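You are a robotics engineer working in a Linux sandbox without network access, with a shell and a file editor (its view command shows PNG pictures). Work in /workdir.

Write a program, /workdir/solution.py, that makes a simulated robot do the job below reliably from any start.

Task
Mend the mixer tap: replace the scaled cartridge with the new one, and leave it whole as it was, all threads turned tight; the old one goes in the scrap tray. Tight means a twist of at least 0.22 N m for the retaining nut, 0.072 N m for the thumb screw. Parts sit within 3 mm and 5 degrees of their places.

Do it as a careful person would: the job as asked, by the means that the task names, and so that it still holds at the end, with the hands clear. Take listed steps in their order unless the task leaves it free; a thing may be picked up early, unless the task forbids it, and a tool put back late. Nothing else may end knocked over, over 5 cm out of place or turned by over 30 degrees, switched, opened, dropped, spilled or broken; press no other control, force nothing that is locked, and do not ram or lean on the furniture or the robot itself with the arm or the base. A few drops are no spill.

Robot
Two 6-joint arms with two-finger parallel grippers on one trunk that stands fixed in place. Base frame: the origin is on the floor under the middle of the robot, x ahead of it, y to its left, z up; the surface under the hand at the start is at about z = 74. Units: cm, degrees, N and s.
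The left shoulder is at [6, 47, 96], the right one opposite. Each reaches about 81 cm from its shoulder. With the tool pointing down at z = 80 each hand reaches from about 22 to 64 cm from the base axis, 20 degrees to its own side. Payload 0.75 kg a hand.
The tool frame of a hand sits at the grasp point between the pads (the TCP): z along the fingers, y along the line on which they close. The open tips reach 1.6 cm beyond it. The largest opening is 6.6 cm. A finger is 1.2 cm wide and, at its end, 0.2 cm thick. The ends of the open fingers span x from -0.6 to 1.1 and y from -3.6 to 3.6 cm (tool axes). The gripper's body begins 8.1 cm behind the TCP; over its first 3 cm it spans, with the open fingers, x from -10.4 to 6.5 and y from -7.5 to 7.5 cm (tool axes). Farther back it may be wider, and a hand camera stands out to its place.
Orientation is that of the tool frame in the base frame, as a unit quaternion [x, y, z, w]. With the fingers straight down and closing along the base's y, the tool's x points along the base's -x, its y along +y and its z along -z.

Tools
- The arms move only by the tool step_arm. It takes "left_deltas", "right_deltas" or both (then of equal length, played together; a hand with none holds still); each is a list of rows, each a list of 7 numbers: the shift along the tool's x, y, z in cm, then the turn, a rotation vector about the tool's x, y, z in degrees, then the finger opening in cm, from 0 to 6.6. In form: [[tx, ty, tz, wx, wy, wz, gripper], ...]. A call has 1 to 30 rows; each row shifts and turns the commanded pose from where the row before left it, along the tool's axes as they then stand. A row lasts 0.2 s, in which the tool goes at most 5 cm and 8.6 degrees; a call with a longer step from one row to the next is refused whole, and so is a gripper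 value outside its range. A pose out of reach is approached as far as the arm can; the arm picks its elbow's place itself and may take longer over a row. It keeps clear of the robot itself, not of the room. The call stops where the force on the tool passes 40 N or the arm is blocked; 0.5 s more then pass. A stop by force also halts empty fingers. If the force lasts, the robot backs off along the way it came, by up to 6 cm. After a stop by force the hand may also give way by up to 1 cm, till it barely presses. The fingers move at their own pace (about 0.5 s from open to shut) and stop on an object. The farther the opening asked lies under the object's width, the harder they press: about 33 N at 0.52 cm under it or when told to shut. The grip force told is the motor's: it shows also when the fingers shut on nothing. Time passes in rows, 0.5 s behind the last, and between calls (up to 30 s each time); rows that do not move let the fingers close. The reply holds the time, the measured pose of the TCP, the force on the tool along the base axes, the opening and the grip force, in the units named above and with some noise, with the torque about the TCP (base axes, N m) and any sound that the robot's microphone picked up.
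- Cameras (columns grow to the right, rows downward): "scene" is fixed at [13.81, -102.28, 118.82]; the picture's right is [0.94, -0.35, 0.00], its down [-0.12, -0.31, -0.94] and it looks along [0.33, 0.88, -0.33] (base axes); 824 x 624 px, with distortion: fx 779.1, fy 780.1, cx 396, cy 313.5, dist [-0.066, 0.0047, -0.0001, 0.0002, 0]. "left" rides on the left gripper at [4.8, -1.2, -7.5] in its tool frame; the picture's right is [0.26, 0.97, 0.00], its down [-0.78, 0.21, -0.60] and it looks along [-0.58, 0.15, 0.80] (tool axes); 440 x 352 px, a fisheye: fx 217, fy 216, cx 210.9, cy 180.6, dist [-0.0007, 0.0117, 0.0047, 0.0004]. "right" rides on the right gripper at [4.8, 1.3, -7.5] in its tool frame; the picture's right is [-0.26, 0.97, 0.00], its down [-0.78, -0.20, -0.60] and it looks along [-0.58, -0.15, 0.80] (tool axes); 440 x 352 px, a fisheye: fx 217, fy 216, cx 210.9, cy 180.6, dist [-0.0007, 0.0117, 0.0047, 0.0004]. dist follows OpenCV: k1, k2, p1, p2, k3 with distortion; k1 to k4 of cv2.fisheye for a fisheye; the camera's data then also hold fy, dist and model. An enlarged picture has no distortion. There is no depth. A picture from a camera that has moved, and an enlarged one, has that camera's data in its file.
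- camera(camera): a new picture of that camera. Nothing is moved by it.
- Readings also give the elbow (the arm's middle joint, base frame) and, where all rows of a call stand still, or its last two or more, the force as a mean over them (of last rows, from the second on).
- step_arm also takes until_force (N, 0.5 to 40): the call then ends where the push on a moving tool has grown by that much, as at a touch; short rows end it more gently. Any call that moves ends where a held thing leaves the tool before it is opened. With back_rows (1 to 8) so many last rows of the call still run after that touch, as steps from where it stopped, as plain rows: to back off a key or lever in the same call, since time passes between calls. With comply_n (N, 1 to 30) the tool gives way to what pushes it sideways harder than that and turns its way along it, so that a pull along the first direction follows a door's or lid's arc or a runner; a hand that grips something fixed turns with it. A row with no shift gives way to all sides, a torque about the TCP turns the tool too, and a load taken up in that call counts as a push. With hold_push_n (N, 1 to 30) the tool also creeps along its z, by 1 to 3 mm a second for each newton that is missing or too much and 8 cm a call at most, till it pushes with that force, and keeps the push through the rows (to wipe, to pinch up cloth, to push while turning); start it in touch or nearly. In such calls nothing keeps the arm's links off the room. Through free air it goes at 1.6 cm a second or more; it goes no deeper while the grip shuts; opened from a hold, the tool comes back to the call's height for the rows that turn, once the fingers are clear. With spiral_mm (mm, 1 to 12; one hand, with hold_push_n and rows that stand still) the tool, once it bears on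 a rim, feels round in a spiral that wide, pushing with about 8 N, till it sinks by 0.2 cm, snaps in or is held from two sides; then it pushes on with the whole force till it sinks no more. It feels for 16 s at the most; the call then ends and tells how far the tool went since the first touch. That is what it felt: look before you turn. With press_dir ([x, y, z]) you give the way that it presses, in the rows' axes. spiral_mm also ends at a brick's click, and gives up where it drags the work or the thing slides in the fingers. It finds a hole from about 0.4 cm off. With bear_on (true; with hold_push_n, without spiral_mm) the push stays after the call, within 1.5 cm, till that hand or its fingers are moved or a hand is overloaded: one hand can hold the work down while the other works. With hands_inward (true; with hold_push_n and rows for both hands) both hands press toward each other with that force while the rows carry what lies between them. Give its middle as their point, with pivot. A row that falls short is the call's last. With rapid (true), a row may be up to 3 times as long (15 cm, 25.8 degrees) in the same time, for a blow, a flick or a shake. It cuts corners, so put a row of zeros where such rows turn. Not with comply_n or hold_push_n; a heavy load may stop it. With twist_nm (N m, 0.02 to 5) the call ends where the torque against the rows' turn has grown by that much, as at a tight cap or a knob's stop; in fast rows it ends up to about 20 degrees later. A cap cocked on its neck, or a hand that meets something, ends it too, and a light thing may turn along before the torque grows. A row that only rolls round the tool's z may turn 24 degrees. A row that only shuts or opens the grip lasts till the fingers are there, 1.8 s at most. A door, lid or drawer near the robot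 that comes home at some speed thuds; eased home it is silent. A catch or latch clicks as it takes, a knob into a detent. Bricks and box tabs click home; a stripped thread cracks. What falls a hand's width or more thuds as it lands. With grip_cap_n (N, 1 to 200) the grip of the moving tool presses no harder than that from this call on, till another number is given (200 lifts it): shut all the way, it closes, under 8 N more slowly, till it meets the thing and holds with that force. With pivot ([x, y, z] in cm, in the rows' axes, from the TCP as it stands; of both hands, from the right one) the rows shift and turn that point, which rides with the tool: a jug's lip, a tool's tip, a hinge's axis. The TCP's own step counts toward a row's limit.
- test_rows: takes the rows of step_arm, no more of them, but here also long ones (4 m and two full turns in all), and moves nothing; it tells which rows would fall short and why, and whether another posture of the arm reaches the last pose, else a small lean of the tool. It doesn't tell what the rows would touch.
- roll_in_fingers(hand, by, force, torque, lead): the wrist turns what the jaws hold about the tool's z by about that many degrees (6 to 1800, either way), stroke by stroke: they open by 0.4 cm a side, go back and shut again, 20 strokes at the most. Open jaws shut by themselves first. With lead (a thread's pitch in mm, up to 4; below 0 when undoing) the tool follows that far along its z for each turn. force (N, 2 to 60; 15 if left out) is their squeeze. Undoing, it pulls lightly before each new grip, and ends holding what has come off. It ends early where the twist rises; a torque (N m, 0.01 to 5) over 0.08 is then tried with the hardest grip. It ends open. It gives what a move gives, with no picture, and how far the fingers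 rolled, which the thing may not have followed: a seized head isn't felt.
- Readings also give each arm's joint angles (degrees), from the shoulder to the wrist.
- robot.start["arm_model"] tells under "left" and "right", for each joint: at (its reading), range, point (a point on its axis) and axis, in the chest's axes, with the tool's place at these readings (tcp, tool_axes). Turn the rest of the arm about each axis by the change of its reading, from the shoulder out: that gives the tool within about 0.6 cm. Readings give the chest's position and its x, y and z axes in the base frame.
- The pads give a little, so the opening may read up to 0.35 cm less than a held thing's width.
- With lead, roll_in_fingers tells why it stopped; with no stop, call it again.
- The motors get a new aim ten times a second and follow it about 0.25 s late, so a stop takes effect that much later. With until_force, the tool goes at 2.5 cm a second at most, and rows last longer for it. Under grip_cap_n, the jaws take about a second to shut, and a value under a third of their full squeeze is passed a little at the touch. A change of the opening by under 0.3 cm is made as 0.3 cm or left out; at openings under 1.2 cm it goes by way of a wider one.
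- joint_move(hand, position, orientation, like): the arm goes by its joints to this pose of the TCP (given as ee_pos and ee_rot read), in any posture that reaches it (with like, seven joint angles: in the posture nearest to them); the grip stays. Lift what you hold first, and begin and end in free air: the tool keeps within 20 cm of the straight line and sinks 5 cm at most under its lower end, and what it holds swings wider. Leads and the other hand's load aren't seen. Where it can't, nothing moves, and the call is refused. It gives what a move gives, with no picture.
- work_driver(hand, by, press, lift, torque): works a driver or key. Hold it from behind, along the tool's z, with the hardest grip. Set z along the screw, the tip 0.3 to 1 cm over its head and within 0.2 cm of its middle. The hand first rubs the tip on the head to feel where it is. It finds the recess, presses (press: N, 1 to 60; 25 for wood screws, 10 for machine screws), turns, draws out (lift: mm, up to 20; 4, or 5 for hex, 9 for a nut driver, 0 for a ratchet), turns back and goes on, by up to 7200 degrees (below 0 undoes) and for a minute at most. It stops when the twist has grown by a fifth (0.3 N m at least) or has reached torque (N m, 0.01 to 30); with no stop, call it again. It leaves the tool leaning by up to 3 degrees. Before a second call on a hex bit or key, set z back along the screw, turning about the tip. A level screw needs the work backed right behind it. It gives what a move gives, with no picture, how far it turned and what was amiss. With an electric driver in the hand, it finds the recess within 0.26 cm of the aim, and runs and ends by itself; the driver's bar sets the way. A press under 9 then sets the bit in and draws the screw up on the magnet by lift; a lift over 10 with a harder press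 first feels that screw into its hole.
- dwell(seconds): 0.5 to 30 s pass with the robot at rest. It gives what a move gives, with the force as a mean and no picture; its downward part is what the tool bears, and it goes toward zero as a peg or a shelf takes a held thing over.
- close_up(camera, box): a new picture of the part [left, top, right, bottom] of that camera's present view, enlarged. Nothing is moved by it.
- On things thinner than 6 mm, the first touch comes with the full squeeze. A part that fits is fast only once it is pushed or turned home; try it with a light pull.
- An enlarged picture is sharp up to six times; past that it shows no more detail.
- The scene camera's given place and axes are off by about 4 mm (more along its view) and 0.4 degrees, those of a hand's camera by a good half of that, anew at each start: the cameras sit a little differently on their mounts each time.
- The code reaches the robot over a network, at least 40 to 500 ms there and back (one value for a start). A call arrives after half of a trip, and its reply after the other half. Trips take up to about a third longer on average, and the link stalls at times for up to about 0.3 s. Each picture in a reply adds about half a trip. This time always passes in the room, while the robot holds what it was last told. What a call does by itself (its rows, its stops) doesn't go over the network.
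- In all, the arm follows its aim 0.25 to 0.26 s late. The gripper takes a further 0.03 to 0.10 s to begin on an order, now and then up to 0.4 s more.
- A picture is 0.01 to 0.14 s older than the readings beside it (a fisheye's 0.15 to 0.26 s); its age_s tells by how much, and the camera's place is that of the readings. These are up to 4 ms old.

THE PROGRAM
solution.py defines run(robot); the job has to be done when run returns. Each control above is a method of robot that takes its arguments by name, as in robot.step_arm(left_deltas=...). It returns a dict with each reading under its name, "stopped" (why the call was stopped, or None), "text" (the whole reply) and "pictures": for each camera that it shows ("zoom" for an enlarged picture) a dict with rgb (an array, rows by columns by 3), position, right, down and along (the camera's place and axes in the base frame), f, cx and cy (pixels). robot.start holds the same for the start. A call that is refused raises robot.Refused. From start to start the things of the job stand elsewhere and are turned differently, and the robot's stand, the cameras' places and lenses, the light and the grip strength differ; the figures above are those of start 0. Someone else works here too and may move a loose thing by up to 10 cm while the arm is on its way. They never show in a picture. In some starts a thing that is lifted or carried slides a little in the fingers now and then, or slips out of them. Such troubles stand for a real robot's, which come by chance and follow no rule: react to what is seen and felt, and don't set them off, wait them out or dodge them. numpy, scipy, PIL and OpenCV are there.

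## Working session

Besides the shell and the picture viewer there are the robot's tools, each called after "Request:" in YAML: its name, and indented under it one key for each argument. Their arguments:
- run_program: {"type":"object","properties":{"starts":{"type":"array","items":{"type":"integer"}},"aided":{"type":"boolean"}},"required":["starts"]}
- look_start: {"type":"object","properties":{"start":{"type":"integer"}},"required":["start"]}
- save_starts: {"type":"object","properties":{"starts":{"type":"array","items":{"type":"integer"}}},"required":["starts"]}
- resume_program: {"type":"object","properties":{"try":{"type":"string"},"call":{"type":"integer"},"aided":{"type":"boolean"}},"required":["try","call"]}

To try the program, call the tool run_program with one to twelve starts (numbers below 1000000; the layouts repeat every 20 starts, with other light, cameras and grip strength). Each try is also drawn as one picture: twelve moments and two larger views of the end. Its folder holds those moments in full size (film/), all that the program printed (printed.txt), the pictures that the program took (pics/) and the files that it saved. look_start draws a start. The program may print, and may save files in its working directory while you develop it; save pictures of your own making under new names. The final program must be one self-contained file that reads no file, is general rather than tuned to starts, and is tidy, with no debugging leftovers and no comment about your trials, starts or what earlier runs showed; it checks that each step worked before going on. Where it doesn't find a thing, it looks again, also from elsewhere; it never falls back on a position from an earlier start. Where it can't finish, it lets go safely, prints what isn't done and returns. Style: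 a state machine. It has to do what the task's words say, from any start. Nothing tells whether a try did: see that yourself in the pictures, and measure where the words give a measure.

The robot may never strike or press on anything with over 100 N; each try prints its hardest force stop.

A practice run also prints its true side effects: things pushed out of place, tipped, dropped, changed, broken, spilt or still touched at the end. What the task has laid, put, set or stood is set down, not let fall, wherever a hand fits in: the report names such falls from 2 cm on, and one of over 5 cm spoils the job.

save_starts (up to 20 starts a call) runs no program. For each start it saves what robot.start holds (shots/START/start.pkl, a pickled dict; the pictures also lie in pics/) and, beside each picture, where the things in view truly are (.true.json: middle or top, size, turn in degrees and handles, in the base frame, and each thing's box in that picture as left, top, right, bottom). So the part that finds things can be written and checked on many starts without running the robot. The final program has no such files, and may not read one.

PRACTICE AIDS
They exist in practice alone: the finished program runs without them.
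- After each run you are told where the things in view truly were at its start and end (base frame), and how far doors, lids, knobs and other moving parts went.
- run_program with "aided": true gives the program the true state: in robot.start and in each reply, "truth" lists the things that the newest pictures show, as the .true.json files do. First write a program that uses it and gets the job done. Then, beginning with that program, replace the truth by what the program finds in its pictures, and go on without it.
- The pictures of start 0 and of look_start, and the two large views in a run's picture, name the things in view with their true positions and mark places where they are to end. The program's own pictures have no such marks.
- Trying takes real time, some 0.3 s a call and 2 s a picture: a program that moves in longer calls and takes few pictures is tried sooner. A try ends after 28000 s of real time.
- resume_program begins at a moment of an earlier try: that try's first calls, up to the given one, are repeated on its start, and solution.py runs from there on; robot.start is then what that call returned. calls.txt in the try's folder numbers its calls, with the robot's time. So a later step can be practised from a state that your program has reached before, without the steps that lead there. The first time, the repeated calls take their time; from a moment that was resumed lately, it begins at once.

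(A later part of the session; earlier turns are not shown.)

View /tmp/m.jpg

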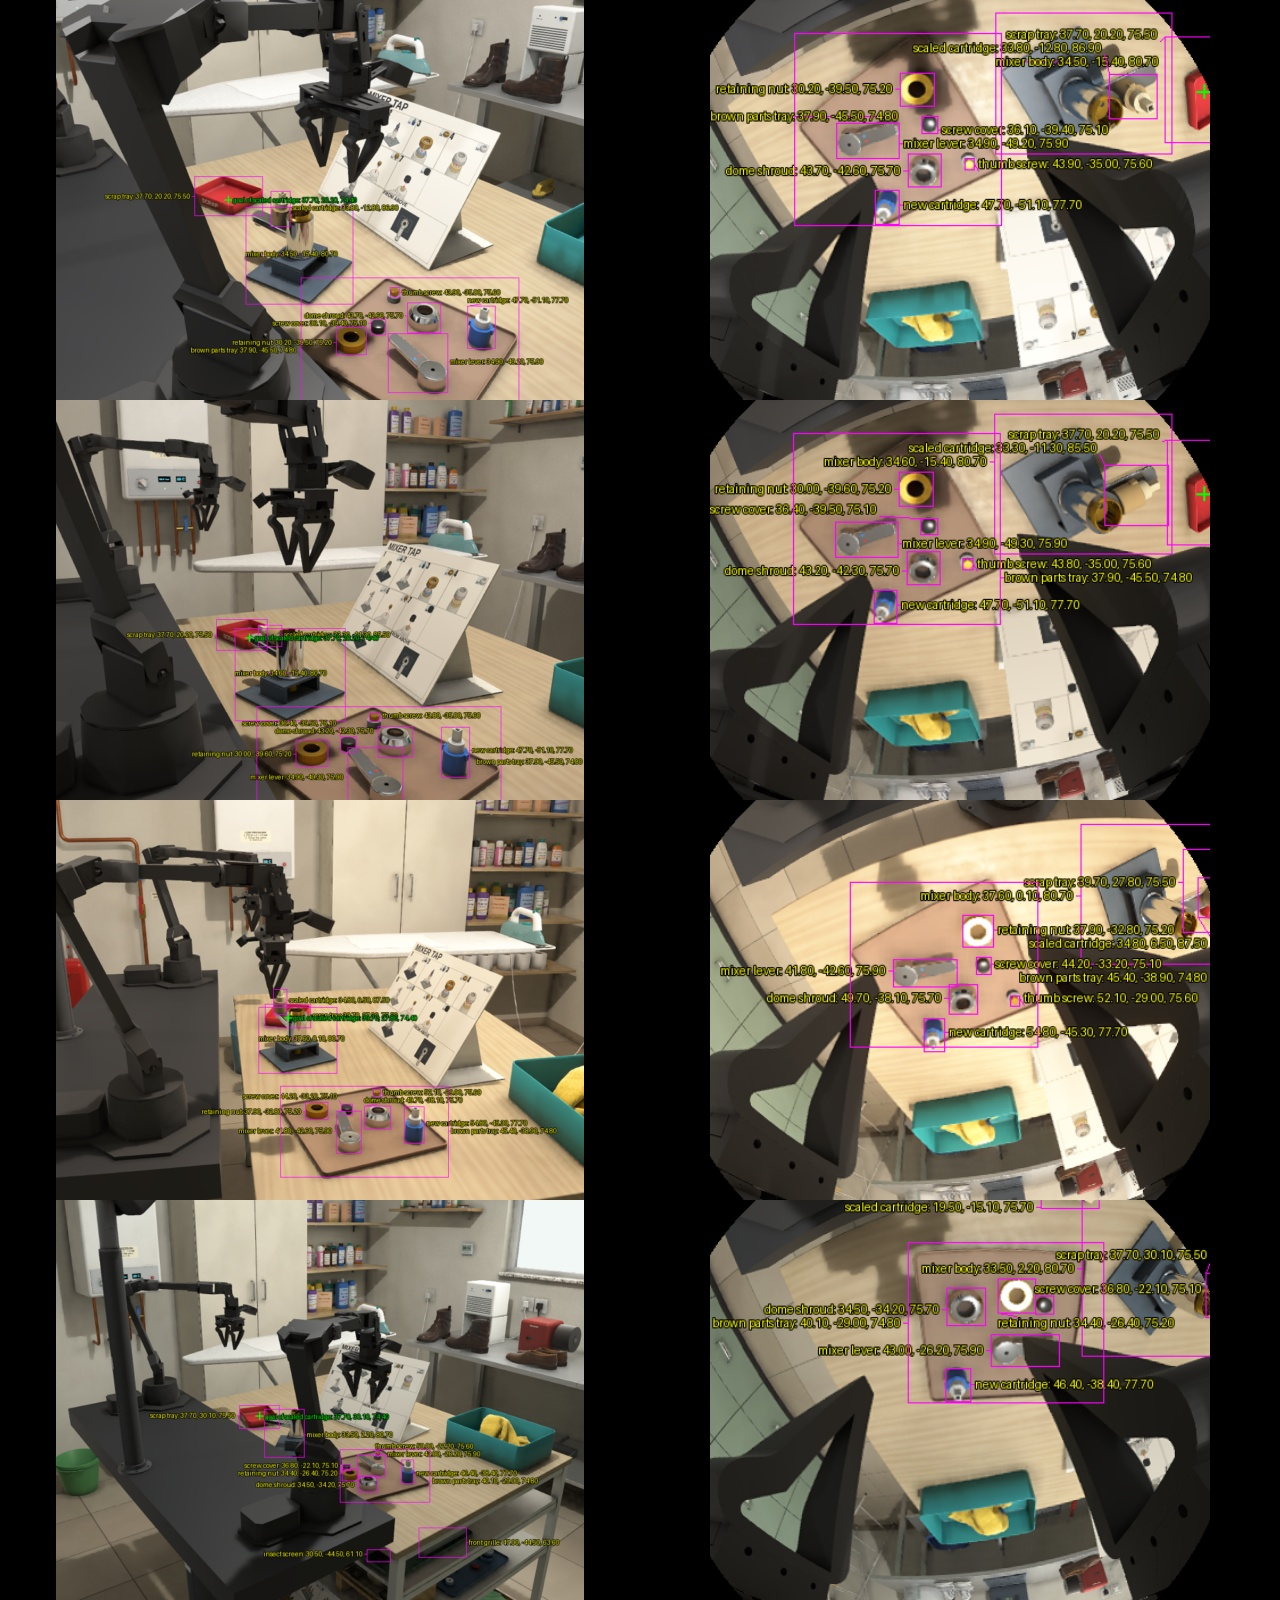

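```bash
cd /workdir/dev; wc -l src/*; cat plan.py; cat mk.sh; grep -n "def \|^class " src/70_job.py
```

```text
   15 src/00_head.py
  105 src/10_geometry.py
  110 src/20_belief.py
  265 src/30_shapes.py
  210 src/40_vision.py
  192 src/50_arm.py
  147 src/60_sight.py
  935 src/70_job.py
 1979 total
S = "state == 'fetch'"
PLANS = {
 212: ([('old', 'hand_over', 'travel', 1, 0.2)], S),
 192: ([('old', 'hand_over', 'travel', 1, 0.2)], S),
 214: ([('old', 'hand_over', 'travel', 1, 0.2)], S),
 209: ([('old', 'scrap', 'travel', 1, 0.85)], S),
 213: ([('old', 'scrap', 'travel', 1, 0.5)], S),
 215: ([("state == 'scrap'", "moved('scrap', 5, -6, 20)")], S),
 216: ([("state == 'scrap'", "moved('scrap', -2, 1.5, 0)")], S),
 217: ([], S),
}
#!/bin/bash
cd /workdir/dev; cat tail.py plan.py exp4.py > /tmp/t.py; cd /workdir; python3 dev/build.py /tmp/t.py "$@"
5:class Setback(Exception):
10:class NotFound(Setback):
15:class Thread(NamedTuple):
25:    def length(self):
29:class Part(NamedTuple):
42:def fallen(hold, width, righted, spare=0):
79:def rests(part):
84:class Grip(NamedTuple):
90:class Cell:
95:    def __init__(self, robot):
106:    def pose(self, name):
109:    def held(self, arm):
112:    def found(self, part):
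115:    def safe_height(self, arm, way, near=11):
125:    def travel(self, arm, target):
140:    def forget(self, name):
145:    def missing(self, name, what="is not where it was"):
150:    def check_move(self, arm):
157:    def confirm(self, arm, *names, also=()):
161:    def back_off(self, arm):
169:    def park(self, arm):
173:    def view_from(self, arm, point, height, roll, back=0.0):
179:    def arm_for(self, name, place):
186:    def vantages(self, ground):
195:    def hunt(self, arm, ground, name):
203:    def outlying(self, point):
209:    def last_place(self, name, level):
212:    def find_tray(self):
219:        def trial(angle):
236:    def lies_on(self, name, base):
239:    def find_part(self, part):
254:    def identify(self, part):
261:    def find_at(self, part, place):
276:    def find_seated(self, name, base, seat):
282:        def trial(height):
297:    def seat(self, name):
300:    def top(self):
305:    def find_tap(self, first_view=None):
317:        def trial(angle):
327:    def over_tap(self, height, swing):
331:    def sight_fingers(self, arm, place):
342:    def calibrate(self):
350:    def sight_tap(self, arm):
355:    def opening_for(self, name):
358:    def grip_pose(self, name, grip):
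363:    def grip_as_turned(self, arm, name):
366:    def room(self, arm, pose, width, *ignored):
372:    def can_right(self, name, in_hand):
377:    def choose_grip(self, arm, name, wanted, manners):
391:    def approach(self, arm, name, wanted):
395:        def over(height):
416:    def close_on(self, arm, name):
426:    def hold(self, arm, name):
436:    def sight_held(self, arm, name, also=()):
440:    def pull(self, arm, name, force):
450:    def lift(self, arm, name, height):
454:    def pick_up(self, arm, name, roll):
462:    def regard_as(self, arm, name, other):
469:    def placing(self, name, pose):
473:    def upright(self, name, point, roll):
477:    def set_down(self, arm, name, pose):
494:    def let_go(self, arm, name):
498:    def withdraw(self, arm, height):
501:    def free_place(self, arm, name, points, rolls, merit=lambda point: 0):
503:        def worth(place):
515:    def put_in(self, arm, name, tray):
529:    def mount(self, arm, name, base, seat, roll, rest):
539:        def tool(height):
542:        def height():
545:        def check_held(*also):
577:    def regrip(self, arm, name, last_joint):
588:    def stroke(self, arm, name, angle, **options):
593:    def unscrew(self, arm, name):
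607:    def screw_in(self, arm, name):
619:    def tighten(self, arm, name):
632:    def press_home(self, arm, name):
650:    def inspect(self, arm, name):
661:    def lever_angle(self, arm):
671:class Job:
675:    def __init__(self, robot):
681:    def run(self):
686:    def attempt(self, state):
694:    def recover(self):
700:    def resume(self):
729:    def lost(self):
732:    def fallen(self):
735:    def take(self, name, roll=None):
745:    def retrieve(self):
762:    def stand_up(self):
772:    def survey(self):
783:    def calibrate(self):
791:    def survey_trays(self):
800:    def take_off(self):
814:    def put_aside(self):
832:    def hand_over(self):
838:        def lack(arm, point):
841:        def merit(point):
852:    def take_over(self):
856:    def scrap(self):
863:    def fetch(self):
868:    def fit(self):
880:    def fasten(self):
899:    def straighten(self):
915:    def finish(self):
919:    def give_up(self):
934:def run(robot):
```

```bash
cd /workdir/dev; cat src/70_job.py | sed -n 1,420p
```

```text
# ---------------------------------------------------------------- the job

class Setback(Exception):
    """A step did not work."""
    cost = 5


class NotFound(Setback):
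    """A thing was looked for everywhere, in vain."""
    cost = 30


class Thread(NamedTuple):
    turns: int           # from where it catches to its seat
    pitch: float
    pace: float          # degrees a row for running it in
    snug: float          # rise of the twist that tells that it is home
    step: float          # degrees at a time for tightening it
    steps: int           # over so many of those the twist is read
    tight: float         # the mean twist that leaves it well over the one asked for

    @property
    def length(self):
        return self.turns * self.pitch


class Part(NamedTuple):
    seat: float          # height of its foot over the table when it is fitted
    depth: float         # how far it slides on from the first touch to its seat
    hold: float          # height of the TCP over its foot
    width: float         # opening of the fingers on it
    rolls: tuple = ()    # headings of the hand against its own; any, if none is given
    thread: Thread = None
    press: float = 0     # opening of the fingertips that press it on, if it snaps on
    room: float = 1.6    # how much wider the fingers open to get round it
    spare: float = 0     # how much higher it can be held, where there is no room beside it
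    righted: str = None  # what a fallen part becomes when it is turned up by a quarter turn or less


def fallen(hold, width, righted, spare=0):
    return Part(0, 0, hold, width, (-90, 90), spare=spare, righted=righted)


FALLEN = {
    "old on its side": fallen(2.45, 2.3, None, 0.7),
    "new on its side": fallen(2.45, 2.3, "new", 0.7),
    "nut on its head": fallen(1.8, 4.6, "nut on edge"),
    "nut on edge": fallen(3.35, 4.6, "nut"),
    "dome on its head": fallen(2.8, 5.16, "dome on edge"),
    "dome on edge": fallen(3.65, 5.16, "dome"),
    "cover on its head": fallen(1.75, 2.3, "cover on edge"),
    "cover on edge": fallen(2.2, 2.3, "cover"),
    "lever on its back": fallen(2.3, 4.0, "lever on end"),
    "lever on end": fallen(2.7, 4.0, "lever"),
    "screw on its head": fallen(1.8, 1.45, "screw on its side"),
    "screw on its side": fallen(1.8, 1.45, "screw"),
    "screw aslant": fallen(1.9, 1.45, "screw"),
    "screw on its tip": fallen(2.8, 1.45, "screw"),
}
UNSTEADY = ("screw", "lever on end")    # no part comes to rest like that by itself
CARTRIDGE = Part(10.4, 3.0, 6.7, 0.95, (90, 0, 180, -90))
PARTS = FALLEN | {
    "old": CARTRIDGE,
    "new": CARTRIDGE,
    "nut": Part(12.5, 1.4, 1.9, 4.6, thread=Thread(3, 0.2, 5.5, 0.1, 2.5, 3, 0.4)),
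    "dome": Part(12.4, 1.7, 1.9, 5.16, press=3.1),
    "lever": Part(15.2, 1.8, 2.0, 4.0, (90,), spare=1.15),
    "screw": Part(17.5, 1.0, 1.85, 1.45, thread=Thread(4, 0.075, 11, 0.06, 4.0, 8, 0.09), room=1.25),
    "cover": Part(17.5, 0.9, 1.9, 2.3, press=0.6),
}
AS_FOUND = ["old", "nut", "dome", "lever", "screw", "cover"]
MENDED = ["new"] + AS_FOUND[1:]
HOLDER = 1.3
SEATED = np.array([0.02, 0.02, 0.03, 0.2, 0.2, 1.5])


def rests(part):
    """The names of the ways in which a part can come to rest."""
    return [name for name in PARTS if name.split()[0] == part]


class Grip(NamedTuple):
    roll: float          # heading of the hand
    lean: float = 0      # toward its camera
    rise: float = 0      # over the part's usual hold


class Cell:
    """The two arms among the things on the table: where they may go, and how they find, take and set down a thing."""
    HIGH = 102.0
    SAG = np.array([0.3, 0.3, 0.3, 1.5, 1.5, 1.0])    # how differently the wrist may give when the hand leans

    def __init__(self, robot):
        self.belief = Belief()
        self.sight = Sight(self.belief)
        self.right, self.left = Arm(robot, self.belief, "right"), Arm(robot, self.belief, "left")
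        self.stack = list(AS_FOUND)
        self.aside = {"new"}
        self.grip = Grip(0)
        self.flaws = 0      # how many reasons there are not to fit the held part as it is held
        self.proud = 0.0    # how far the top part stands over its seat
        self.swings = itertools.cycle((70, -70, 0))

    def pose(self, name):
        return self.belief.pose(name)

    def held(self, arm):
        return next((name for name in self.sight.things if self.belief.parent[name] == arm.side), None)

    def found(self, part):
        return next((name for name in rests(part) if name in self.sight.things), None)

    def safe_height(self, arm, way, near=11):
        """How high the TCP has to be to pass over everything near the points of a way."""
        name, height = self.held(arm), TABLE_Z
        hang = 1.6 if name is None else apply(self.belief.local[name], SHAPES[name].corners)[:, 2].max() + (name == "screw")
        for other in self.sight.things - {name}:
            corners = apply(self.pose(other), SHAPES[other].corners)
            gaps = np.linalg.norm(corners[:, None, :2] - way, axis=-1).min(axis=1)
            height = max(height, *(corners[:, 2] + 1.5 + np.select([gaps < near, gaps < near + 4], [max(hang, 1.6), -5], -99)))
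        return height

    def travel(self, arm, target):
        """Goes up, across with the hand upright, and down."""
        start = arm.pose
        way = np.linspace(start[:2, 3], target[:2, 3], 30)
        height = max(start[2, 3], target[2, 3], self.safe_height(arm, way, 20 if leans(start) or leans(target) else 11))
        ends = [shift(z=height - pose[2, 3]) @ pose for pose in (start, target)]
        upright = [hand_at(pose[:3, 3], heading(pose @ DOWN)) if leans(pose) else pose for pose in ends]
        poses = [start]
        for pose in (ends[0], *upright, ends[1]):
            if norm(to_twist(invert(poses[-1]) @ pose) * [1, 1, 1, 0.2, 0.2, 0.2]) > 0.3:
                poses += arm.line(pose, poses[-1])
        arm.follow(poses[1:] + arm.line(target, poses[-1]), rest=1)
        self.belief.loosen(arm.side, self.SAG * leans(target))
        self.check_move(arm)

    def forget(self, name):
        """Keeps only the last place of a thing, so that it is looked for anew."""
        self.sight.things.discard(name)
        self.belief.put(name.split()[0], None, self.pose(name), np.zeros(6))

    def missing(self, name, what="is not where it was"):
        if name not in self.stack:
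            self.forget(name)
        return Setback(f"the {name} {what}")

    def check_move(self, arm):
        name = self.held(arm)
        if name and arm.width < PARTS[name].width - 0.45:
            raise self.missing(name, "left the fingers")
        if arm.stopped:
            raise Setback(f"the {arm.side} arm was stopped: {arm.stopped}")

    def confirm(self, arm, *names, also=()):
        if not self.sight.look(arm, *names, also=also):
            raise self.missing(names[0])

    def back_off(self, arm):
        """Gets a hand straight up out of whatever it was doing."""
        if self.held(arm) is None:
            arm.grip(min(arm.OPEN, arm.width + 1.6))
        if arm.pose[2, 3] < self.HIGH - 4:
            arm.creep(0.6, 10)
            self.withdraw(arm, 6)

    def park(self, arm):
        arm.opening = arm.opening if self.held(arm) else arm.OPEN
        self.travel(arm, hand_at((30, 0.75 * arm.chain.shoulder[1], self.HIGH + 2), 0))

    def view_from(self, arm, point, height, roll, back=0.0):
        """Brings the camera over a point, with the TCP at that height if that is safe; an empty hand stands `back` from it."""
        arm.opening, back = (arm.opening, 0.0) if self.held(arm) else (arm.OPEN, back)
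        pose = hand_at((*point[:2], height), roll) @ shift(x=0.2 * (height - point[2]) - 4 + back)
        self.travel(arm, shift(z=max(0.0, self.safe_height(arm, pose[None, :2, 3]) - height)) @ pose)

    def arm_for(self, name, place):
        """The arm that is to go for a part at a place, with the other one out of its way."""
        arms = (self.left, self.right) if name in rests("old") else (self.right, self.left)
        arm, other = sorted(arms, key=lambda arm: max(2.5, arm.lack(hand_at((*place[:2, 3], 84), 0))))
        self.park(other)
        return arm

    def vantages(self, ground):
        """Places to look at, from the origin of `ground` outward, each with a swing for the hand."""
        yield ground, 0
        for offset in ((0, 0), *ring(13, 6), *ring(25, 10)):
            spot = shift(*offset) @ ground
            inward = np.clip(spot[0, 3], NEAR_X + 6, FAR_X - 7) - spot[0, 3]
            if abs(inward) < 8 and self.outlying(spot[:3, 3]) < 14:
                yield shift(inward) @ spot, next(self.swings)

    def hunt(self, arm, ground, name):
        for spot, swing in self.vantages(ground):
            if spot is ground or arm.lack(hand_at(spot[:3, 3] + (0, 0, 20), 0)) < 4:
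                self.view_from(arm, spot[:3, 3], 100, arm.bearing(spot) + swing)
                if self.sight.search(arm, arm.picture(), spot, 24, name):
                    return
        raise NotFound(f"the {name} was not found")

    def outlying(self, point):
        """How far a point lies outside the ground between the tap and the trays, which is sure to be table."""
        feet = [apply(self.pose(name), SHAPES[name].corners)[:, :2] for name in ("tray", "scrap")]
        sides = ConvexHull(np.vstack([*feet, apply(self.pose("tap"), SHAPES["plate"].corners)[:, :2]])).equations
        return max(sides @ (*point[:2], 1))

    def last_place(self, name, level):
        return shift(*self.pose(name)[:2, 3], TABLE_Z + level) @ turn(z=heading(self.pose(name)))

    def find_tray(self):
        """Finds the parts tray, the screw's holder in one of its corners, and the parts that have been put aside in it."""
        arm, sight = self.right, self.sight
        places = {name: self.belief.pose(name, "holder") for name in self.aside & sight.things}
        sight.things -= {"holder", *places}
        self.hunt(arm, self.last_place("tray", 0), "tray")

        def trial(angle):
            sight.enter("holder", "tray", turn(z=angle) @ shift(8.5, 8.5, FLOOR), sight.STANDING * [0.2, 0.2, 1, 1, 1, 1])
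            for name, place in places.items():
                sight.enter(name, "holder", place, SEATED * 2 if name == "screw" else sight.STANDING * [0.5, 0.5, 1, 1, 1, 2])
            return sight.fit(arm, view, "holder")
        for swing in (60, -60, 140, 0):
            view = sight.enlarge(arm, "tray")
            if sight.best([partial(trial, angle) for angle in (0, 90, 180, 270)], 0.55):
                break
            self.view_from(arm, self.pose("tray")[:3, 3], 94, arm.bearing(self.pose("tray")) + swing)
        else:
            raise self.missing("tray", "shows no holder")
        for name in ("holder", *places):
            self.belief.attach(name, None, np.zeros(6))
        if "new" in self.aside - sight.things:
            sight.search(arm, view, self.pose("tray") @ shift(z=FLOOR), 17, "new")

    def lies_on(self, name, base):
        return np.all(np.abs(self.belief.pose(name, base)[:2, 3]) < SHAPES[base].corners[:, :2].max(axis=0))

    def find_part(self, part):
        """Finds a part that has been moved or dropped, however it has come to rest."""
        if not self.stack and self.lies_on(part, "tap") and self.find_at(part, self.pose("neck") @ shift(z=0.9)):
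            return
        if part in self.aside:
            self.aside.remove(part)
            self.view_from(self.right, self.pose("tray")[:3, 3], 98, self.right.bearing(self.pose("tray")))
            self.confirm(self.right, "tray")
        for spot, swing in self.vantages(self.last_place(part, FLOOR / 2)):
            arm = self.arm_for(part, spot)
            self.view_from(arm, spot[:3, 3], 94, arm.bearing(spot) + swing)
            if self.sight.search_part([(arm, self.sight.around(arm, spot[:3, 3], 10))], spot, 14, part) and self.identify(part):
                return
        raise NotFound(f"the {part} was not found")

    def identify(self, part):
        """Makes out how a part rests, and tells whether it is truly there."""
        name = self.found(part)
        place = self.last_place(name, FLOOR * any(self.lies_on(name, base) for base in ("tray", "scrap", "tap")))
        self.forget(name)
        return self.find_at(part, place)

    def find_at(self, part, place):
        """Looks for a part at one place, in pictures from two sides."""
        size, looks = np.ptp(SHAPES[part].corners, axis=0).max(), []
        arm, point = self.arm_for(part, place), place[:3, 3]
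        ground = shift(*point) @ turn(z=arm.bearing(place) + 180)
        for swing in (-60, 60, 150, 0, -140):
            self.view_from(arm, point, point[2] + 14.8, arm.bearing(place) + swing, 6)
            view = self.sight.around(arm, point, 2.5 + size)
            if looks and self.sight.search_part([(arm, view), *looks], ground, 2.5 + size / 2, part):
                if part != "old" and self.found(part) == part and self.lies_on(part, "tray"):
                    self.aside.add(part)
                return True
            looks = [(self.sight.remember(arm), view)]
        return False

    def find_seated(self, name, base, seat):
        """Looks whether a lost part has dropped onto the tap or the holder."""
        arm, part, angle = self.right, PARTS[name], heading(self.belief.pose(name, base))
        point = self.pose(base)[:3, 3] + (0, 0, seat)
        least = 0.75 if name in ("nut", "cover") else 0.58    # what lies under these two looks much like them

        def trial(height):
            self.sight.enter(name, base, shift(z=seat + height) @ turn(z=angle), [0.12, 0.12, 0.4, 3, 3, 8])
            return self.sight.fit(arm, view, name)
        for swing in (50, -50):
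            self.view_from(arm, point, point[2] + part.depth + part.hold + 3, arm.bearing(self.pose(base)) + swing, 3)
            self.confirm(arm, base)
            view = self.sight.around(arm, point + (0, 0, part.hold - 1.5), 4 + 4 * (name == "lever"))
            heights = [self.belief.pose(name, base)[2, 3] - seat] if self.found(name) else np.arange(0, part.depth + 0.5, 0.7)
            if not self.sight.best([partial(trial, height) for height in heights], least):
                self.forget(name)
                return False
        return True

    # ------------------------------------------------------------ the tap

    def seat(self, name):
        self.sight.enter(name, "tap", shift(z=PARTS[name].seat), SEATED)

    def top(self):
        """What can be seen at the top of the tap."""
        shown = self.stack[-1:] + ["lever"] * (self.stack[-1:] in (["screw"], ["cover"]))
        return shown + ["neck"] * (len(self.stack) < 2)

    def find_tap(self, first_view=None):
        arm, sight = self.right, self.sight
        ground = self.last_place("tap", 0) if first_view is None else shift(40, -10, TABLE_Z)
        sight.things -= {"tap", "neck", *self.stack}
        if first_view is None or not sight.search(arm, first_view, ground, 24, "plate"):
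            self.hunt(arm, ground, "plate")
        self.view_from(arm, self.pose("plate")[:3, 3] + (0, 0, 18), self.HIGH - 1, arm.bearing(self.pose("plate")))
        view = sight.enlarge(arm, "plate", room=4)
        sight.search(arm, view, self.pose("plate"), 6, "plate")
        sight.things.remove("plate")
        plate = self.pose("plate")

        def trial(angle):
            sight.sighted(arm, "tap", plate @ turn(z=angle), 0.4)
            sight.enter("neck", "tap", shift(z=12.4), SEATED / 4)
            for name in self.stack:
                self.seat(name)
            return sight.fit(arm, view, "tap") + (sight.fit(arm, view, "lever", 0.3) if "lever" in self.stack else 0.5)
        angles = (0, 90, 180, 270) if "lever" in self.stack else [90 * round(heading(invert(plate) @ ground) / 90)]
        if not sight.best([partial(trial, angle) for angle in angles], 1.2):
            raise Setback("the tap was not made out")

    def over_tap(self, height, swing):
        tap = self.pose("tap")
        return hand_at(tap[:3, 3] + (0, 0, height), self.right.bearing(tap) + swing)

    def sight_fingers(self, arm, place):
        """Measures where the open fingers stand before their camera; the hand turns until no dark thing lies behind them."""
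        trials = []
        for swing in (0, -40, 40, -80, 80):
            self.view_from(arm, place[:3, 3], 100, arm.bearing(place) + swing)
            trials.append(partial(self.sight.fit, arm, self.sight.enlarge(arm, arm.side), arm.side))
            if self.sight.best(trials[-1:], 0.92):
                return
        if not self.sight.best(trials, 0.6):
            raise Setback(f"the {arm.side} fingers were not made out")

    def calibrate(self):
        """Looks at the tap with the hand turned several ways, which tells the errors of the arm and its camera."""
        arm = self.right
        for height, swing in ((25, -40), (24, -130), (23, 130), (22.5, 40)):
            self.travel(arm, self.over_tap(height, swing))
            self.confirm(arm, "tap", self.top()[0], "right", also=self.top()[1:])
            self.sight.look(arm, *self.top())

    def sight_tap(self, arm):
        self.confirm(arm, "tap", self.top()[0], also=self.top()[1:])

    # ------------------------------------------------------------ taking and setting down

    def opening_for(self, name):
        return min(Arm.OPEN, PARTS[name].width + PARTS[name].room)

    def grip_pose(self, name, grip):
        """The tool's pose round a part; the pads' middle lies a little to the camera's side of the tool's axis."""
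        pads = apply(self.pose(name), (0, 0, PARTS[name].hold - 1.2 + grip.rise + grip.lean / 240))
        return hand_at(pads, grip.roll) @ turn(y=-grip.lean) @ shift(-0.35 * (grip.lean > 0 or name in FALLEN), 0, -1.2)

    def grip_as_turned(self, arm, name):
        return self.grip_pose(name, self.grip._replace(roll=heading(arm.pose @ DOWN)))

    def room(self, arm, pose, width, *ignored):
        """How much room the hand has on its way down to a pose, and in its wrist, which can lean only sideways."""
        swing, points = abs(arm.wrist_turn(pose)), apply(pose, hand_points(round(width, 1)))
        wrist = min(4 - abs(swing - 95) / 10, 1 - arm.lack(pose)) if leans(pose) else 4 - 8 * (swing > arm.SWING + 1)
        return min(wrist, self.sight.clearance(np.vstack([points + (0, 0, up) for up in (0, 3, 6)]), *ignored))

    def can_right(self, name, in_hand):
        """Whether a fallen part that lies so in the hand can be turned up without leaning the hand too far."""
        righted = PARTS[name].righted
        return righted is not None and (in_hand @ SHAPES[name].rest @ invert(SHAPES[righted].rest))[2, 2] < -0.62

    def choose_grip(self, arm, name, wanted, manners):
        """A grip in one of the manners (lean and rise): with room for the hand, plain if it may be, near the wanted heading."""
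        rolls = [heading(self.pose(name)) + roll for roll in PARTS[name].rolls] or wanted + np.arange(0, 360, 30)
        beneath = [name, "holder", "tap", "neck", *self.stack] if name in self.stack else [name, "holder"]
        options = []
        for grip in (Grip(roll, *manner) for roll in rolls for manner in manners):
            pose = self.grip_pose(name, grip)
            room = self.room(arm, pose, self.opening_for(name), *beneath)
            gain = 1000 * min(room, 1.0) + 600 * self.can_right(name, invert(pose) @ self.pose(name))
            options.append((gain - 300 * (grip.lean > 0) - grip.lean - 100 * grip.rise - abs(wrap(grip.roll - wanted)), room, grip))
        _, room, self.grip = max(options)
        if room < -0.05:
            raise self.missing(name, "leaves the hand no room")

    def approach(self, arm, name, wanted):
        """Brings the open fingers round a thing, looking at it on the way."""
        part = PARTS[name]

        def over(height):
            return shift(z=height) @ self.grip_pose(name, self.grip)
        self.choose_grip(arm, name, wanted, [(0, 0)] if name in self.stack else [(0, 0), (0, part.spare), (30, 0), (48, 0)])
        arm.opening, lean = self.opening_for(name), self.grip.lean
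        self.travel(arm, over(3.5 + (name in self.stack)))
        if name in self.stack:
            self.sight_tap(arm)
            self.sight.look(arm, name)
        elif not (self.sight.orient if part is CARTRIDGE else self.sight.look)(arm, name):
            raise self.missing(name)
        self.choose_grip(arm, name, wanted if part.rolls and not lean else self.grip.roll, [self.grip[1:]])
        miss = arm.miss(arm.feasible(over(0), 1.6), 1.6)
        if lean and norm(miss[3:]) > 45:
            self.travel(arm, over(3.5))
        if norm(miss[:2]) > 0.4 or abs(miss[5]) > 5 or lean:
            arm.go(over(3 - lean / 48), pace=1, rest=1)
            self.check_move(arm)
            self.sight.look(arm, name)
        arm.go(over(0.2), pace=0.6)
        self.check_move(arm)

    def close_on(self, arm, name):
        """Centres the open fingers on a thing, and shuts them."""
        if not arm.settle(self.grip_as_turned(arm, name), 1.6):
            raise self.missing(name, "does not let the fingers round it")
        arm.grip(0)
```

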